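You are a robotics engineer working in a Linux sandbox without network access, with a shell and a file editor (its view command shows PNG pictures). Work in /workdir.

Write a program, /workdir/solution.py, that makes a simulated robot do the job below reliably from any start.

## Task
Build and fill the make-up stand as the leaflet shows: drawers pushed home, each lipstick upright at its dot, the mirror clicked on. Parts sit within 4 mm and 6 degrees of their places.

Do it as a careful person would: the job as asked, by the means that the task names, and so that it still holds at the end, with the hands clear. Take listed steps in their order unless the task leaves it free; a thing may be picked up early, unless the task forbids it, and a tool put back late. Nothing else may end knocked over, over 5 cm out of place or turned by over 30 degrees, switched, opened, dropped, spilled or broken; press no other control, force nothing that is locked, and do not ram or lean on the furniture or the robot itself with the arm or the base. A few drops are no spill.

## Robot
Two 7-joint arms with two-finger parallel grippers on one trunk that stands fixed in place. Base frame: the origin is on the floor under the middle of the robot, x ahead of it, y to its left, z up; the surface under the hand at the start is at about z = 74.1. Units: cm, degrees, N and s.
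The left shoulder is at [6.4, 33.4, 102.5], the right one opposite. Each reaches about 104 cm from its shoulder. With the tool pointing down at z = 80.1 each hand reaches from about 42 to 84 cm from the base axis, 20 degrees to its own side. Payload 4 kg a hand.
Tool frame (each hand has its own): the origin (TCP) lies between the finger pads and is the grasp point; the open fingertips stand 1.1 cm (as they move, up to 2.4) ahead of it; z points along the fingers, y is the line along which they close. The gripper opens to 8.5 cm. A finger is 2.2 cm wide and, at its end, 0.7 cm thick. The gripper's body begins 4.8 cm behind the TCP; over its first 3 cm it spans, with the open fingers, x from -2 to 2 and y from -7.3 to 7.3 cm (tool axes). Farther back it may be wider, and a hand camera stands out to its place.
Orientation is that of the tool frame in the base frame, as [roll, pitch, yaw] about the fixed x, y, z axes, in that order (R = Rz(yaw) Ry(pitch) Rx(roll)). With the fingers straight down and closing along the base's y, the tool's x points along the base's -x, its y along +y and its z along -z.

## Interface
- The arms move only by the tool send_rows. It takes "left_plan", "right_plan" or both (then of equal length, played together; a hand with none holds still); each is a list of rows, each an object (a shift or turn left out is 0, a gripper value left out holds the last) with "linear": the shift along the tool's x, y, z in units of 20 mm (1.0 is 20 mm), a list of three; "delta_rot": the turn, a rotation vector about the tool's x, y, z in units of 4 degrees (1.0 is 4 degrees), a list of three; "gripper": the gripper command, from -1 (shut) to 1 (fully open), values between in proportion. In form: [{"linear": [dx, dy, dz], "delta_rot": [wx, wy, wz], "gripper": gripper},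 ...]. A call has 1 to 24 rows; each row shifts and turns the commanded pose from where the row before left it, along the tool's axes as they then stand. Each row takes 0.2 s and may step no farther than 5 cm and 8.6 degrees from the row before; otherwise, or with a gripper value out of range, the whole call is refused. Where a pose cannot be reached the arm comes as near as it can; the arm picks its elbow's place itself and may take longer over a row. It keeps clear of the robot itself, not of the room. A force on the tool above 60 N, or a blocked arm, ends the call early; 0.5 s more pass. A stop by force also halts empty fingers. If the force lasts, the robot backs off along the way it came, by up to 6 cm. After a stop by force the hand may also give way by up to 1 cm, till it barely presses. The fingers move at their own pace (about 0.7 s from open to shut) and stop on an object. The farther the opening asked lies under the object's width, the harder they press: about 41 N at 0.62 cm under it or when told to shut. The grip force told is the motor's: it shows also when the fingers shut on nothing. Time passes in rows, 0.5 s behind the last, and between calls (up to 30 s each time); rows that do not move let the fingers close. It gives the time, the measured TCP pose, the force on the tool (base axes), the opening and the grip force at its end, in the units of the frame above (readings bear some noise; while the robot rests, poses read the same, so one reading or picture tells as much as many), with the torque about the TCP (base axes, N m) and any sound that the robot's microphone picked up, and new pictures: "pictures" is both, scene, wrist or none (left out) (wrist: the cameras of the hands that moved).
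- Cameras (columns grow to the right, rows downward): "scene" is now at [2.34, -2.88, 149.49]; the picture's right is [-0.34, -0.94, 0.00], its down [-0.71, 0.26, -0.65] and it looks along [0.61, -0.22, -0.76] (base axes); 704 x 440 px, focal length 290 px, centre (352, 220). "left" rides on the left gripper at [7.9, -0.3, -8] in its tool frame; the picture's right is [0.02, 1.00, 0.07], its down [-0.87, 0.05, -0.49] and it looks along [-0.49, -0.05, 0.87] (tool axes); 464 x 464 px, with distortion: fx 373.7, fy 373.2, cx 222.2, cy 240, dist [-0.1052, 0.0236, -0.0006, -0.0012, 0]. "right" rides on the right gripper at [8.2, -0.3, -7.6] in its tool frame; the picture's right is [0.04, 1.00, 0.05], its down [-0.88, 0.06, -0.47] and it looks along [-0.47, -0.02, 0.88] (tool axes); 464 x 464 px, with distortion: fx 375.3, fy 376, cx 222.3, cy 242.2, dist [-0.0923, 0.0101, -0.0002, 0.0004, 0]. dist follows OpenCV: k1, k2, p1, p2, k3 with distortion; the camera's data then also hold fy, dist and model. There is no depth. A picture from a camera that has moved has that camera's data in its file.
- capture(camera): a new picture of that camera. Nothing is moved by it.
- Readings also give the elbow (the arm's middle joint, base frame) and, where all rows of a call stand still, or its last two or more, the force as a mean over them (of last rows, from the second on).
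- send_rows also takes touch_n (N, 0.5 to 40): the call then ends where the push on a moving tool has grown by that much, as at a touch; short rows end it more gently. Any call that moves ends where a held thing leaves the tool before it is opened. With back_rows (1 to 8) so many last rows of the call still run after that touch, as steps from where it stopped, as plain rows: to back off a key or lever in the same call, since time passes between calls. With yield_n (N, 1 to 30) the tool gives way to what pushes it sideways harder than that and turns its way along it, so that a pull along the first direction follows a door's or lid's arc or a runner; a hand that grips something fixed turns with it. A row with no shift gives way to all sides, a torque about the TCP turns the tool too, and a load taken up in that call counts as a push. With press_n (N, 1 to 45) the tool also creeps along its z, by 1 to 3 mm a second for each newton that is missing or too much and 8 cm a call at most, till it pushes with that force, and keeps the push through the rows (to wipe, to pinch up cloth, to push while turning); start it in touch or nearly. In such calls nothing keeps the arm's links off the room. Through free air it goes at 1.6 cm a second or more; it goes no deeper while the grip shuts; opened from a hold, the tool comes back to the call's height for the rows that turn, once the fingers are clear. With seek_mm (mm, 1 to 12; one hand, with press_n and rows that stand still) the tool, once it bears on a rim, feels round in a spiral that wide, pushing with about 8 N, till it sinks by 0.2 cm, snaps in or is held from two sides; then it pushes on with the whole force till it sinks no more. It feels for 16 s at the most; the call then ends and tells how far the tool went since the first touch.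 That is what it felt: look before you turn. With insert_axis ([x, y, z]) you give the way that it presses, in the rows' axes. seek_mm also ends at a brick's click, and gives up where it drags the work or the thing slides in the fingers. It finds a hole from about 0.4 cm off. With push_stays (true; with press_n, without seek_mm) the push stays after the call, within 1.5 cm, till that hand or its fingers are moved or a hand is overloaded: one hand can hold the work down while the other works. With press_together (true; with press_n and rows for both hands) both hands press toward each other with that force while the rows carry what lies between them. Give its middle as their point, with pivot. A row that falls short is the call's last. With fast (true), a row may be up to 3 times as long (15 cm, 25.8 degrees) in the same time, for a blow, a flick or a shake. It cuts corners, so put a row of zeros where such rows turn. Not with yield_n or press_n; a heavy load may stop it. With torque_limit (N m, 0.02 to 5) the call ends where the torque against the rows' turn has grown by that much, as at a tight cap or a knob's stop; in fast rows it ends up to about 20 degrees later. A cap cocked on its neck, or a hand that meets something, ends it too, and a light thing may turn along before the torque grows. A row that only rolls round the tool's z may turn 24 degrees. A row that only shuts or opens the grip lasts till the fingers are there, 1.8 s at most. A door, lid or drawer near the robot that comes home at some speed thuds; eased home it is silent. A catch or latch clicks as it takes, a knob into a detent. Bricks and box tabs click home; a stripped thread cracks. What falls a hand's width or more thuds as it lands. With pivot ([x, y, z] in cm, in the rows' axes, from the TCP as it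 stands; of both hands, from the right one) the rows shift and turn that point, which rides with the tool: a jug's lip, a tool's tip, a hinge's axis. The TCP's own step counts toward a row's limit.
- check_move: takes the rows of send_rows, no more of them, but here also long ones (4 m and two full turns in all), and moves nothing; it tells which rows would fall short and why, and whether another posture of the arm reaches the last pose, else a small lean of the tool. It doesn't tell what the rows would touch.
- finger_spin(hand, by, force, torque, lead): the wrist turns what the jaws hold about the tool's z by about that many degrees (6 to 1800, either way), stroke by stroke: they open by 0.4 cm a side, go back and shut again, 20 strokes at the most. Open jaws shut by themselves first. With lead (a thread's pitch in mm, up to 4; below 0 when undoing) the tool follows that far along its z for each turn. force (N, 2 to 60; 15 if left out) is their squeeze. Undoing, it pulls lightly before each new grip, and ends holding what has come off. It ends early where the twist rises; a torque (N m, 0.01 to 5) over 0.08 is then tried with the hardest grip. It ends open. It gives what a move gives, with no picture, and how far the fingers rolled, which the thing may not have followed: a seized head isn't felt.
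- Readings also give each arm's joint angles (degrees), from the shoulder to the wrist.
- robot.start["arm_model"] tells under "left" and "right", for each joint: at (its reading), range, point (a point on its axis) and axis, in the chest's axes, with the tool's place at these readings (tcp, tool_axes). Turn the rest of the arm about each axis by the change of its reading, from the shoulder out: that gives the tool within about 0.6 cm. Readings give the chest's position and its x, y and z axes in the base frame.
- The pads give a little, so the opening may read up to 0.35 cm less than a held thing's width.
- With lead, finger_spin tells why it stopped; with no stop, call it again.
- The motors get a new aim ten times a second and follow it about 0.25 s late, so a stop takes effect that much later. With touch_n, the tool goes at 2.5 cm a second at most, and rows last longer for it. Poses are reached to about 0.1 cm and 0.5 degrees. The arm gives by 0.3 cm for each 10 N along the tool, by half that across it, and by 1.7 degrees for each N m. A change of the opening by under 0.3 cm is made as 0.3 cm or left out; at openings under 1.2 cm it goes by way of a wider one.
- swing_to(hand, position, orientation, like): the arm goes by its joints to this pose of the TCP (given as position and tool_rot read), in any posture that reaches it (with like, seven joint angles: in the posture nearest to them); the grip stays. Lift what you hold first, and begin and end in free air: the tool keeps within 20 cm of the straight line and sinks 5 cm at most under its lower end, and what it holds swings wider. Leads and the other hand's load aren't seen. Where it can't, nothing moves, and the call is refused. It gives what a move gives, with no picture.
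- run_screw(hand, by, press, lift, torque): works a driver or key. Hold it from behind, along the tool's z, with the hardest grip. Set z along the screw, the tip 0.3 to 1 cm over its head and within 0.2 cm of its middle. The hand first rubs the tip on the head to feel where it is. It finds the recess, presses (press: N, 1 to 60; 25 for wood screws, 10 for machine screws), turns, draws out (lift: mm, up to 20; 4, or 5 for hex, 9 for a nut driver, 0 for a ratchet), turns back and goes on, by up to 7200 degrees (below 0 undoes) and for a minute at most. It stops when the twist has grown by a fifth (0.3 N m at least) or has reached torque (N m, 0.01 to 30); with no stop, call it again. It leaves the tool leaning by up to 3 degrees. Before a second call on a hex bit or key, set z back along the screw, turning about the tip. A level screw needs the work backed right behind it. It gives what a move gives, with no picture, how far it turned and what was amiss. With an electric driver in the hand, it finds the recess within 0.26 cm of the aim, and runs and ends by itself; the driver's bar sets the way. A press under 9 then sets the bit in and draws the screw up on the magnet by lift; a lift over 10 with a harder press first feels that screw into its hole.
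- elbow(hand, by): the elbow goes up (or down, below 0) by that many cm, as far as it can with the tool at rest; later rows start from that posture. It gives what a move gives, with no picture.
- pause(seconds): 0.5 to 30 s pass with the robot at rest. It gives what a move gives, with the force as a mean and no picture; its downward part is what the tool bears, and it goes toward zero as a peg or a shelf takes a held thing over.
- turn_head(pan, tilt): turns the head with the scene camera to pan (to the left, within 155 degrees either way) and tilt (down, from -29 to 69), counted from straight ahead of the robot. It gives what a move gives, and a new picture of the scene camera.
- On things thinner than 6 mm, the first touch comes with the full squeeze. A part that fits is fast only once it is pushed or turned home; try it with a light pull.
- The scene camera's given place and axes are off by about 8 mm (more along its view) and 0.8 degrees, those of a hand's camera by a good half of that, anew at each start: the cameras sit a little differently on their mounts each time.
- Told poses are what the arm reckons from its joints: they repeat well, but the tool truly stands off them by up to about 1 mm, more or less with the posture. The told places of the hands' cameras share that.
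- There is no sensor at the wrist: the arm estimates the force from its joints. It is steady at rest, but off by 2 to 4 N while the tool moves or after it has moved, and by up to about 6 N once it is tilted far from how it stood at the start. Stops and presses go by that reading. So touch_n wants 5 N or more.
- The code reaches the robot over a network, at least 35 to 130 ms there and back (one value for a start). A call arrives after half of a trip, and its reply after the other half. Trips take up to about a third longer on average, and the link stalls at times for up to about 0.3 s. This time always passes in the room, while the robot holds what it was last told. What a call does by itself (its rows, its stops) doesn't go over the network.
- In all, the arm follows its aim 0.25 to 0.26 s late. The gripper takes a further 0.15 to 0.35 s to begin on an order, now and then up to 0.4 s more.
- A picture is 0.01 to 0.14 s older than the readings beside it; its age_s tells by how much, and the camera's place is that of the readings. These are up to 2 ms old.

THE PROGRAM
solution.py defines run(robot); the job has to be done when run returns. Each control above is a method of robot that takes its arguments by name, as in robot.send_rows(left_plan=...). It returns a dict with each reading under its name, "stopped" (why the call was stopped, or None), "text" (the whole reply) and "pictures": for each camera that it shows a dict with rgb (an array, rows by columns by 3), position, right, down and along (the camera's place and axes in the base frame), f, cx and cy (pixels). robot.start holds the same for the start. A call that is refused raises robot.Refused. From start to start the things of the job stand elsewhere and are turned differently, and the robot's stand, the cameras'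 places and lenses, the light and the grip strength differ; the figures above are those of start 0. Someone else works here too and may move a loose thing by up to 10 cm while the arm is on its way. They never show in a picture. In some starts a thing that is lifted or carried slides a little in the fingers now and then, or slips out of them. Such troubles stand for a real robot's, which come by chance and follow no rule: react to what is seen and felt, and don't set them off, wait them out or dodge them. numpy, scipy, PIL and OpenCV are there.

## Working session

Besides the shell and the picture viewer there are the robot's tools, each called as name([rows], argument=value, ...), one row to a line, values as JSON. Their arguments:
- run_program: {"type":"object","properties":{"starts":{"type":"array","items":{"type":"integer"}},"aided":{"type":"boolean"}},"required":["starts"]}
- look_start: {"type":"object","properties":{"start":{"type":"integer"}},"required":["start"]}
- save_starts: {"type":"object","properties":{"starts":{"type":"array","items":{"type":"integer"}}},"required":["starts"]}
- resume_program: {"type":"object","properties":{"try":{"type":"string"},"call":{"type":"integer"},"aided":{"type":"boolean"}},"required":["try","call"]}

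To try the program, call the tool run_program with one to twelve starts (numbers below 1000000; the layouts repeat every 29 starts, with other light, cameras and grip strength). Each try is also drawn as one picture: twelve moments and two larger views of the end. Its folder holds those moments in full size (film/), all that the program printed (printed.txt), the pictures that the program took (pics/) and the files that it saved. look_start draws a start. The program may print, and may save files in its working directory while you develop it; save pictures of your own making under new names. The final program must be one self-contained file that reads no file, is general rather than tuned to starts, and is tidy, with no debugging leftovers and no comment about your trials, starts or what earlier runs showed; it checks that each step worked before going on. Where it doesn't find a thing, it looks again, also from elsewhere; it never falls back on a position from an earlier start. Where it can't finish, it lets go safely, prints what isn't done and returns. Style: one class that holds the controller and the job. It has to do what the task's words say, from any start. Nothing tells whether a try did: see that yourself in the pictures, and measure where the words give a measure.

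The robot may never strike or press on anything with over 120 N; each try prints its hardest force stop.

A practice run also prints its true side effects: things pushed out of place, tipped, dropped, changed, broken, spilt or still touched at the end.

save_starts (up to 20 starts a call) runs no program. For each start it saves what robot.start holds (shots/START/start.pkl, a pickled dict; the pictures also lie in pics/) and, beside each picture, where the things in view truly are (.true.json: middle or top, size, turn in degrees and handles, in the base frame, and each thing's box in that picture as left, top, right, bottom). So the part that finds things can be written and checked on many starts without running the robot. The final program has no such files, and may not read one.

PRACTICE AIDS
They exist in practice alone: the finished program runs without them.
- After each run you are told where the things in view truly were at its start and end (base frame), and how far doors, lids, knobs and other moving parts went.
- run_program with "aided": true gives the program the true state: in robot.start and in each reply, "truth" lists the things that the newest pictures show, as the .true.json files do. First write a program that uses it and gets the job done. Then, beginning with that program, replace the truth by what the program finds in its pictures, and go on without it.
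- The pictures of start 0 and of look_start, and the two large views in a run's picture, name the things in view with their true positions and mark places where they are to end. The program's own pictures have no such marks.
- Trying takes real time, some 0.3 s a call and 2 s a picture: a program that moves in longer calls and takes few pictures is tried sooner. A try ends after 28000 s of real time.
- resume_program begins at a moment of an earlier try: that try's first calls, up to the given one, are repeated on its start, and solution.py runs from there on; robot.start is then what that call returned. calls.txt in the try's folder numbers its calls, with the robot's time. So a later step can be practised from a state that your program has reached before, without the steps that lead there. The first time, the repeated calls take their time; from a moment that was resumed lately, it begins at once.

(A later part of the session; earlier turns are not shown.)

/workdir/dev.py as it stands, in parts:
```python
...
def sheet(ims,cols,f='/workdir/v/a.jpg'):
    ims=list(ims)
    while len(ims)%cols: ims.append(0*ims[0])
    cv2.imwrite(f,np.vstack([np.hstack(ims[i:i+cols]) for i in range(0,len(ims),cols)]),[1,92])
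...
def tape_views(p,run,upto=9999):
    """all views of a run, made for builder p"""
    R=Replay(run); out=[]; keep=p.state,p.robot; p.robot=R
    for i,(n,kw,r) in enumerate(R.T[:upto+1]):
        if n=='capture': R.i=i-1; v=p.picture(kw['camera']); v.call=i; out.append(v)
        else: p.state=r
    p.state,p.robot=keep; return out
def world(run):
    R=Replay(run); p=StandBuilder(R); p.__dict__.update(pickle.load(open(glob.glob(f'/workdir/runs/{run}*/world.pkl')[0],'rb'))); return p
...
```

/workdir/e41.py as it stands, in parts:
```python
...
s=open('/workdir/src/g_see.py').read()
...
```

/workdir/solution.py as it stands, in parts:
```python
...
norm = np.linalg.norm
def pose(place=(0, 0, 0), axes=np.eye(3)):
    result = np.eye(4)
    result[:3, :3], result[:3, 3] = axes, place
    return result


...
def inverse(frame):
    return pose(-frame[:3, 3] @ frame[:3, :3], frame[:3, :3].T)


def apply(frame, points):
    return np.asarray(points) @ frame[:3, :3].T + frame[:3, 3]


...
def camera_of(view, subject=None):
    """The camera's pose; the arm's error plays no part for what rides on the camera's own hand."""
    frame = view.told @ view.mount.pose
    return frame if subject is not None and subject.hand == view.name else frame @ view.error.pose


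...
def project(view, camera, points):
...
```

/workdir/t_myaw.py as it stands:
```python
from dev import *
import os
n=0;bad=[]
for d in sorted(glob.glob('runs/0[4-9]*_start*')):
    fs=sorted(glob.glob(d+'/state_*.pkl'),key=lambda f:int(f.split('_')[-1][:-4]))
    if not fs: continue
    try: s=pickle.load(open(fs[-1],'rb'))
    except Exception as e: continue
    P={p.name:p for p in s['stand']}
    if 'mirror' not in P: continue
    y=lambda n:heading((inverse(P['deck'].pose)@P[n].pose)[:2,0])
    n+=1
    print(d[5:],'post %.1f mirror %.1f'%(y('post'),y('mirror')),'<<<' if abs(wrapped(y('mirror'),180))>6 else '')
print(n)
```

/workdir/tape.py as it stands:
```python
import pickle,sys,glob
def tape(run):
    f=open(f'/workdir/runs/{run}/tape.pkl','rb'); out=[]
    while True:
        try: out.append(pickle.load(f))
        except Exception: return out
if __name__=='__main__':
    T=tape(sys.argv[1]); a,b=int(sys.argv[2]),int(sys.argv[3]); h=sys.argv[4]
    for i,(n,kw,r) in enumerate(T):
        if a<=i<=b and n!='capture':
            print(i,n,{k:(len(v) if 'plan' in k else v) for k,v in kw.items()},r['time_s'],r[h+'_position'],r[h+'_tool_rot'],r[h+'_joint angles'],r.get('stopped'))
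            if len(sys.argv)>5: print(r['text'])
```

run_program(starts=[241,245,137,187])

```text
start 241: the program ran to its end; ended at 1579 s after 937 calls; force stops 0; side effects: none; picture: runs/084_start241/film.png
truly, at the start (base frame, cm): make-up stand base middle [84.8, -11.9, 74.5], turned 20.0 degrees; upright panel middle [69.6, 34.9, 77.8], turned 69.0 degrees; upright panel middle [68.2, 31.2, 77.8], turned 70.0 degrees; upright panel middle [66.9, 27.6, 77.8], turned 70.0 degrees; white back panel middle [70.9, 38.6, 77.4], turned -20.0 degrees; pink drawer middle [60.0, 9.9, 76.5], turned 4.0 degrees; pink drawer middle [80.9, 16.7, 76.5], turned 50.0 degrees; top deck middle [93.1, -39.6, 75.6], turned 2.0 degrees; ruby lipstick middle [55.7, -43.3, 77.3], turned -101.0 degrees; rose lipstick middle [66.2, -52.2, 77.3], turned -69.0 degrees; coral lipstick middle [60.1, -39.0, 77.3], turned 48.0 degrees; plum lipstick middle [75.0, -25.6, 77.3], turned -117.0 degrees; cocoa lipstick middle [76.0, -31.6, 77.3], turned -97.0 degrees; onyx lipstick middle [64.6, -22.2, 77.3], turned -107.0 degrees; black powder brush middle [57.3, -10.2, 80.7], turned 69.0 degrees; teal shadow brush middle [57.8, -14.6, 79.9], turned 142.0 degrees
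truly, at the end (base frame, cm): make-up stand base middle [62.9, 9.0, 74.5], turned -68.0 degrees; upright panel middle [58.7, 19.7, 78.0], turned -68.0 degrees; upright panel middle [63.0, 9.0, 78.0], turned -67.0 degrees; upright panel middle [67.3, -1.7, 78.0], turned -68.0 degrees; white back panel middle [68.8, 11.5, 77.5], turned -68.0 degrees; pink drawer middle [64.4, 3.4, 77.8], turned -68.0 degrees; pink drawer middle [60.1, 14.1, 77.8], turned -68.0 degrees; top deck middle [63.3, 9.2, 82.6], turned -68.0 degrees; ruby lipstick middle [59.8, 17.2, 85.6], turned -35.0 degrees; rose lipstick middle [61.1, 13.9, 85.6], turned -16.0 degrees; coral lipstick middle [62.4, 10.7, 85.6], turned 115.0 degrees; plum lipstick middle [63.8, 7.4, 85.6], turned -96.0 degrees; cocoa lipstick middle [65.0, 4.2, 85.6], turned -30.0 degrees; onyx lipstick middle [66.3, 0.9, 85.6], turned -143.0 degrees; black powder brush middle [64.0, 19.9, 88.2], turned -28.0 degrees; teal shadow brush middle [65.7, 16.0, 87.4], turned 166.0 degrees
Mishap: the left arm did not follow its way.
The stand is built and filled.
calls 937 real 2089

start 245: the program ran to its end; ended at 1447 s after 828 calls; force stops 0; side effects: none; picture: runs/084_start245/film.png
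truly, at the start (base frame, cm): make-up stand base middle [70.0, -14.4, 74.9], turned -31.0 degrees; upright panel middle [78.5, 27.6, 78.2], turned 86.0 degrees; upright panel middle [78.2, 23.6, 78.2], turned 86.0 degrees; upright panel middle [77.9, 19.7, 78.2], turned 86.0 degrees; white back panel middle [78.7, 31.6, 77.8], turned -4.0 degrees; pink drawer middle [70.5, 7.3, 76.9], turned 179.0 degrees; top deck middle [70.4, -54.2, 76.0], turned 2.0 degrees; ruby lipstick middle [64.2, -28.9, 77.8], turned 3.0 degrees; rose lipstick middle [43.9, -44.8, 77.8], turned 18.0 degrees; coral lipstick middle [67.9, -32.3, 77.8], turned 80.0 degrees; plum lipstick middle [62.7, -22.8, 77.8], turned -175.0 degrees; cocoa lipstick middle [57.2, -40.0, 77.8], turned 135.0 degrees; onyx lipstick middle [72.7, -28.7, 77.8], turned -123.0 degrees; black powder brush middle [53.1, -28.0, 81.2], turned 151.0 degrees; teal shadow brush middle [52.7, -32.4, 80.4], turned -104.0 degrees; teal shadow brush middle [51.7, -41.3, 80.4], turned 85.0 degrees
truly, at the end (base frame, cm): make-up stand base middle [64.2, -2.2, 74.9], turned -72.0 degrees; upright panel middle [60.6, 8.9, 78.5], turned -72.0 degrees; upright panel middle [64.3, -2.2, 78.4], turned 109.0 degrees; upright panel middle [67.9, -13.3, 78.5], turned 109.0 degrees; white back panel middle [70.4, -0.1, 78.0], turned -72.0 degrees; pink drawer middle [61.7, 3.1, 78.3], turned -72.0 degrees; pink drawer middle [65.3, -8.0, 78.3], turned -72.0 degrees; top deck middle [64.6, -2.1, 83.2], turned -72.0 degrees; ruby lipstick middle [61.6, 6.4, 86.2], turned 67.0 degrees; rose lipstick middle [62.7, 2.9, 86.2], turned 35.0 degrees; coral lipstick middle [63.8, -0.4, 86.2], turned 68.0 degrees; plum lipstick middle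 [65.0, -3.9, 86.2], turned -158.0 degrees; cocoa lipstick middle [66.1, -7.3, 86.2], turned 94.0 degrees; onyx lipstick middle [67.1, -10.6, 86.2], turned -105.0 degrees; black powder brush middle [66.0, 8.8, 88.9], turned 154.0 degrees; teal shadow brush middle [67.4, 4.7, 88.1], turned 35.0 degrees
The stand is built and filled.
calls 828 real 1883

start 137: the program ran to its end; ended at 1594 s after 940 calls; force stops 0; side effects: none; picture: runs/084_start137/film.png
truly, at the start (base frame, cm): make-up stand base middle [68.8, 8.9, 75.5], turned 15.0 degrees; upright panel middle [61.5, 47.0, 78.8], turned 93.0 degrees; upright panel middle [60.4, 41.5, 78.8], turned 93.0 degrees; upright panel middle [62.7, 39.3, 78.8], turned 93.0 degrees; white back panel middle [61.3, 50.9, 78.4], turned -177.0 degrees; pink drawer middle [50.3, 26.8, 77.5], turned 4.0 degrees; pink drawer middle [70.5, 25.2, 77.5], turned -78.0 degrees; top deck middle [95.2, -8.3, 76.6], turned 98.0 degrees; ruby lipstick middle [73.1, -16.4, 78.3], turned 141.0 degrees; rose lipstick middle [81.2, -24.2, 78.3], turned -144.0 degrees; coral lipstick middle [85.0, -27.5, 78.3], turned 164.0 degrees; plum lipstick middle [82.1, -38.5, 78.3], turned 6.0 degrees; cocoa lipstick middle [68.1, -15.6, 78.3], turned -55.0 degrees; onyx lipstick middle [64.5, -11.9, 78.3], turned -85.0 degrees; black powder brush middle [60.1, -15.9, 81.7], turned -160.0 degrees; teal shadow brush middle [60.5, -20.2, 80.9], turned -64.0 degrees
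truly, at the end (base frame, cm): make-up stand base middle [60.4, 5.9, 75.5], turned -74.0 degrees; upright panel middle [57.3, 17.0, 79.0], turned -74.0 degrees; upright panel middle [60.6, 6.0, 79.0], turned -73.0 degrees; upright panel middle [63.8, -5.0, 79.0], turned -73.0 degrees; white back panel middle [66.6, 7.7, 78.5], turned 106.0 degrees; pink drawer middle [61.4, 0.3, 78.8], turned -74.0 degrees; pink drawer middle [58.1, 11.2, 78.8], turned -74.0 degrees; top deck middle [60.9, 6.1, 83.6], turned -74.0 degrees; ruby lipstick middle [58.2, 14.4, 86.6], turned -156.0 degrees; rose lipstick middle [59.2, 11.1, 86.6], turned -84.0 degrees; coral lipstick middle [60.2, 7.7, 86.6], turned -120.0 degrees; plum lipstick middle [61.2, 4.4, 86.6], turned -8.0 degrees; cocoa lipstick middle [62.1, 0.9, 86.6], turned -69.0 degrees; onyx lipstick middle [63.1, -2.4, 86.6], turned -143.0 degrees; black powder brush middle [62.7, 16.8, 89.2], turned -174.0 degrees; teal shadow brush middle [63.9, 12.6, 88.4], turned 28.0 degrees
Mishap: stopped in row 14 (right hand): the held thing left the tool.
Mishap: stopped in row 8 (right hand): the held thing left the tool.
The stand is built and filled.
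calls 940 real 2070

start 187: the program ran to its end; ended at 1294 s after 788 calls; force stops 0; side effects: none; picture: runs/084_start187/film.png
truly, at the start (base frame, cm): make-up stand base middle [70.0, -14.4, 74.9], turned -31.0 degrees; upright panel middle [78.5, 27.6, 78.2], turned 86.0 degrees; upright panel middle [78.2, 23.6, 78.2], turned 86.0 degrees; upright panel middle [77.9, 19.7, 78.2], turned 86.0 degrees; white back panel middle [78.7, 31.6, 77.8], turned -4.0 degrees; pink drawer middle [70.5, 7.3, 76.9], turned 179.0 degrees; pink drawer middle [87.3, 7.9, 76.9], turned 171.0 degrees; top deck middle [70.4, -54.2, 76.0], turned 2.0 degrees; ruby lipstick middle [64.2, -28.9, 77.8], turned 3.0 degrees; rose lipstick middle [43.9, -44.8, 77.8], turned 18.0 degrees; coral lipstick middle [67.9, -32.3, 77.8], turned 80.0 degrees; plum lipstick middle [62.7, -22.8, 77.8], turned -175.0 degrees; cocoa lipstick middle [57.2, -40.0, 77.8], turned 135.0 degrees; onyx lipstick middle [72.7, -28.7, 77.8], turned -123.0 degrees; black powder brush middle [53.1, -28.0, 81.2], turned 151.0 degrees; teal shadow brush middle [52.7, -32.4, 80.4], turned -104.0 degrees
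truly, at the end (base frame, cm): make-up stand base middle [64.1, -2.2, 74.9], turned -74.0 degrees; upright panel middle [67.4, -13.5, 78.5], turned 106.0 degrees; upright panel middle [61.1, 9.0, 78.5], turned -75.0 degrees; white back panel middle [70.4, -0.5, 78.0], turned -74.0 degrees; pink drawer middle [61.9, 3.2, 78.3], turned -74.0 degrees; pink drawer middle [65.0, -8.1, 78.3], turned -74.0 degrees; top deck middle [64.6, -2.1, 83.2], turned -74.0 degrees; ruby lipstick middle [61.9, 6.4, 86.2], turned 20.0 degrees; rose lipstick middle [62.9, 3.0, 86.2], turned 48.0 degrees; coral lipstick middle [63.9, -0.5, 86.2], turned 95.0 degrees; plum lipstick middle [64.8, -3.9, 86.2], turned -160.0 degrees; cocoa lipstick middle [65.8, -7.3, 86.2], turned 106.0 degrees; onyx lipstick middle [66.8, -10.7, 86.2], turned -108.0 degrees; black powder brush middle [66.5, 8.7, 88.9], turned -179.0 degrees; teal shadow brush middle [67.7, 4.6, 88.1], turned 77.0 degrees; teal shadow brush middle [70.7, -6.1, 88.1], turned 86.0 degrees
The stand is built and filled.
calls 788 real 1705
```

```bash
cd /workdir && sed -i "s#runs/0\[4-9\]\*_start\*#runs/08[4-9]*_start*#" t_myaw.py && python t_myaw.py; for s in 241 245 137 187; do echo == $s; grep -h "CHOSEN mirror\|CHOSEN post\|PLACED mirror\|PLACED post\| press \|FINAL" runs/084_start$s/log.txt | cut -c1-420; done; python endm.py 084; sed -n 270,286p src/k_room.py
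```

```text
084_start137 post -0.2 mirror 0.2 
084_start187 post -0.5 mirror -0.1 
084_start241 post -0.6 mirror -1.1 
084_start245 post -0.2 mirror 0.1 
4
== 241
854 1902s CHOSEN post right [0 0 5.4] 30 2.43 3.60 right [0 0 5.4] 30 14.21 1.50 meet None cost 16.64
886 1986s PLACED post [0.01 0.02 -0.01 -0.2 0.31 0.05]
886 1986s CHOSEN mirror left [0 0 6.7] -10 1.73 3.60 left [0 0 6.7] -10 1.19 3.60 meet None cost 2.92
915 2057s press [0.05 0.02 0.02 0.35 -0.29 -0.26] [-1.4, 0.4, 13.1] snap
920 2068s PLACED mirror [-0.01 0.14 -0.03 -0.75 -0.03 -0.52]
932 2082s FINAL upri 0.06 0 upri 0.04 1 upri 0.08 0 back 0.08 2 deck 0.09 0 draw 0.20 1 draw 0.22 0 coco 0.11 2 rose 0.05 0 onyx 0.05 1 cora 0.04 0 plum 0.09 2 ruby 0.10 1 shad 0.13 0 shad 0.12 0 powd 0.05 0 powd 0.09 0 post 0.03 1 mirr 0.12 1
== 245
746 1687s CHOSEN post right [0 0 5.4] 30 2.75 3.60 right [0 0 5.4] 30 10.95 1.70 meet None cost 13.71
775 1772s PLACED post [0.04 0.02 -0.01 -0.26 -0.14 0.3]
775 1772s CHOSEN mirror left [0 0 6.7] -20 1.30 3.60 left [0 0 6.7] -20 1.68 3.60 meet None cost 2.98
804 1844s press [-0.05 0.03 0.02 0.42 -0.06 0.14] [-1.2, -0.2, 6.7] snap
809 1855s PLACED mirror [0.09 0.04 -0.03 0.82 0.43 0.27]
823 1874s FINAL upri 0.13 1 upri 0.03 0 upri 0.06 0 back 0.06 0 deck 0.08 0 draw 0.13 1 draw 0.04 1 onyx 0.01 1 plum 0.14 1 ruby 0.07 0 cora 0.08 1 coco 0.17 1 rose 0.07 1 shad 0.08 2 powd 0.06 0 shad 0.11 0 powd 0.08 0 post 0.08 1 mirr 0.14 1
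== 137
774 1742s CHOSEN post right [0 0 5.4] -30 2.72 3.60 right [0 0 5.4] -30 12.17 3.60 meet None cost 14.89
841 1859s CHOSEN post right [0 0 2] 90 24.29 3.60 left [0 0 5.4] 0 1.92 3.60 meet [48 -2.55 91.88 0 -49 -90] cost 52.47
892 1972s PLACED post [0 0.02 -0.1 -0.28 -0.11 -0.14]
892 1972s CHOSEN mirror left [0 0 6.7] -10 3.64 3.60 left [0 0 6.7] -10 0.39 3.60 meet None cost 4.03
917 2037s press [0.08 0.09 0.03 0.41 -0.66 0.12] [-1.8, 1.3, 26.7] snap
922 2049s PLACED mirror [0.03 -0.08 0.17 0.06 0 0.38]
935 2063s FINAL upri 0.09 1 upri 0.05 0 upri 0.05 0 back 0.03 0 deck 0.14 0 draw 0.12 0 draw 0.05 1 coco 0.08 1 ruby 0.05 1 onyx 0.10 1 plum 0.11 1 rose 0.03 1 cora 0.04 1 shad 0.07 1 powd 0.07 0 shad 0.11 1 powd 0.05 0 post 0.13 0 mirr 0.12 1
== 187
696 1502s CHOSEN post right [0 0 5.4] -30 2.89 3.60 right [0 0 5.4] -30 12.80 1.70 meet None cost 15.69
729 1584s PLACED post [-0.01 0.01 -0.02 0.1 0.14 -0.23]
729 1584s CHOSEN mirror left [0 0 6.7] -20 1.22 3.60 left [0 0 6.7] -20 2.92 3.60 meet None cost 4.14
761 1663s press [0.21 0.25 -0.05 1.07 -1.04 0.06] [-0.2, 3.4, 29.4] snap
768 1678s PLACED mirror [0.04 0.1 -0.02 -0.2 0.13 0.41]
783 1696s FINAL upri 0.14 2 upri 0.07 0 upri 0.01 0 back 0.13 2 deck 0.07 0 draw 0.13 1 draw 0.13 1 onyx 0.09 1 plum 0.08 1 ruby 0.05 1 coco 0.10 1 cora 0.05 1 rose 0.06 1 shad 0.08 1 powd 0.06 0 shad 0.10 0 powd 0.03 0 post 0.05 1 mirr 0.08 1
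        self.approach(part, hold)
        self.grasp(part, hold)
        self.take_out(part)
        self.plan, self.way = Record(part=part, take=hold, put=hold, failures=0), None
        tools, start = list(np.array(way[:hold.count]) @ inverse(self.base.pose) @ self.aims[hand]), self.tool(hand)
        if self.arm_gap(hand, tools) < 5:
            self.park(OTHER[hand])
        self.play({hand: [nudged(first, difference(first, second) * t) for first, second in zip(tools, tools[1:])
                          for t in (.25, .5, .75, 1)]}, touch_n=20)
        self.shift_stand(levelled(self.tool(hand) @ inverse(start) @ self.base.pose, self.height) @ inverse(self.base.pose))
        self.measure_at_stand(self.both_views(hand, self.base), [part], [self.in_hand_spread(part)], 3)
        if self.seated(part):
            self.let_go(hand, hold.opening)
            self.put_in(part)
        else:
            self.move(hand, shift(z=3) @ self.aims[hand], step=.8)
        if apart(self.base.pose, way[hold.count - 1])[0] < 1.5:
```

View /workdir/v/end_084_0.png

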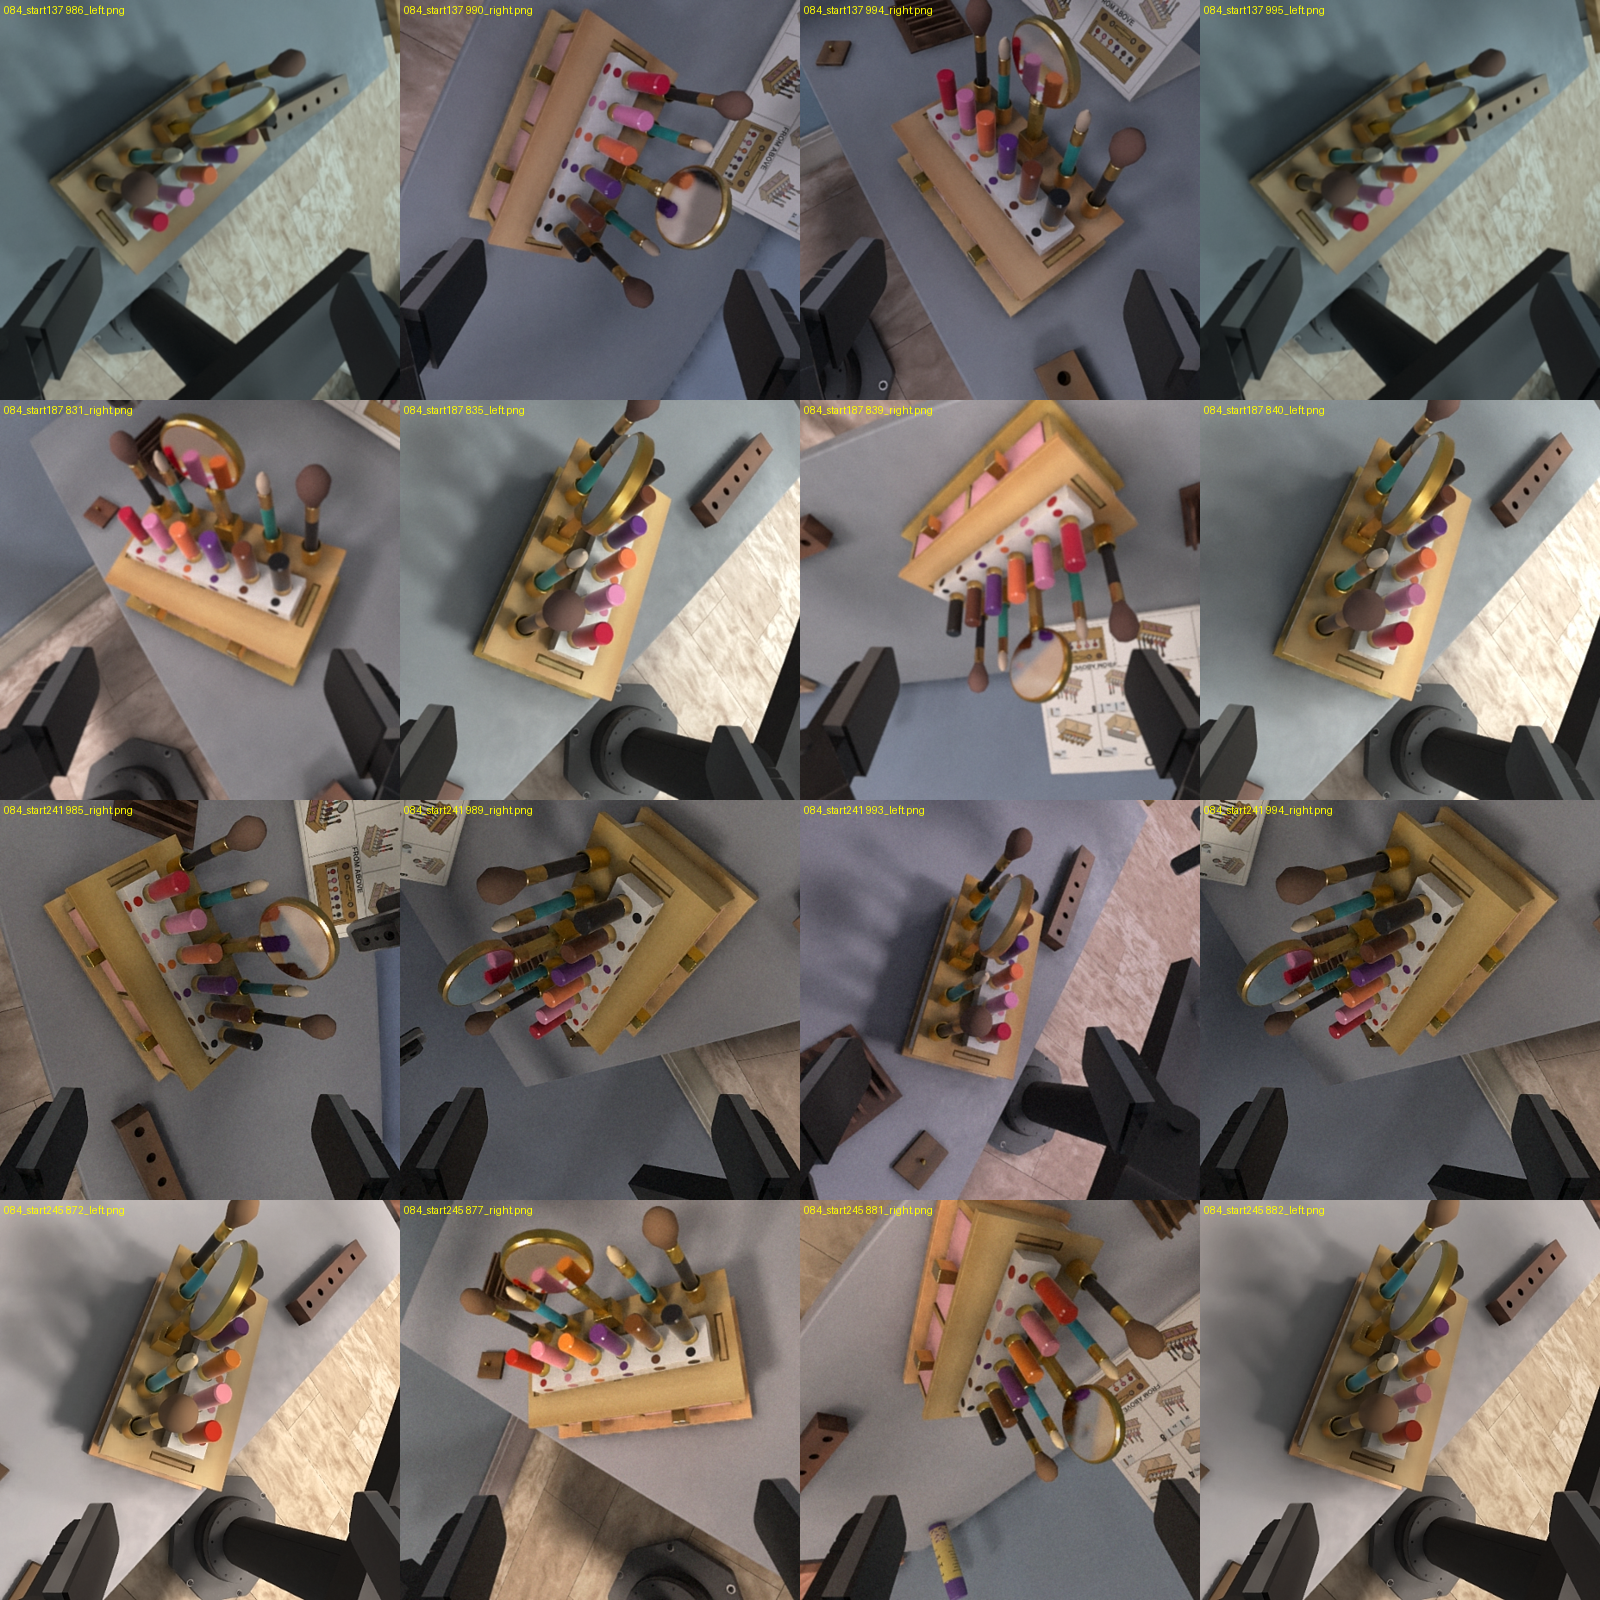

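```bash
cd /workdir && cat > t_leaf2.py <<'E'
from dev import *
out=[]
for run in ('084_start137','084_start241','084_start245','081_start233'):
    p=world(run); L=[t for t in p.things if t.name=='leaflet'][0]
    V=tape_views(p,run)
    k=19; xs,zs=np.meshgrid(np.arange(-21,21,1/k),np.arange(30,0,-1/k)); P=apply(L.pose,np.c_[xs.ravel(),0*xs.ravel(),zs.ravel()])
    im=np.zeros(xs.shape+(3,),np.uint8); best=np.zeros(xs.shape)
    for v in V:
        C=camera_of(v); q=apply(inverse(C),P[::997])
        if q[:,2].min()<5 or (abs(q[:,:2]/q[:,2:]).max(1)<.55).mean()<.15: continue
        q=apply(inverse(C),P); u=project(v,C,P).astype(np.float32).reshape(xs.shape+(2,))
        r=P-C[:3,3]; d=norm(r,axis=1); s=(abs(r@L.pose[:3,1])/d**2*(abs(q[:,:2]/q[:,2:]).max(1)<.7)).reshape(xs.shape)
        s*=(u[...,0]>2)&(u[...,0]<461)&(u[...,1]>2)&(u[...,1]<270)
        w=cv2.remap(v.rgb[:,:,::-1].copy(),u[...,0],u[...,1],cv2.INTER_CUBIC); m=s>best; im[m]=w[m]; best[m]=s[m]
    out.append(im)
sheet(out,2,'/workdir/v/leaf.jpg')
E
timeout 500 python t_leaf2.py; python build.py final; cp solution.py final_085.py; rm -rf src_085; cp -r src src_085; grep -n "#D\|log(" solution.py | head; python -m pyflakes solution.py 2>&1 | head
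```

```text
2554 lines
812:    logs = np.log(4 + np.vstack([sample(view.smooth, project(view, camera_of(view), points))[visible(view, points, [])]
832:        red, green, blue = cv2.split(np.log(view.smooth + 4) - view.mount.table.astype(np.float32))
python3.13: No module named pyflakes
```

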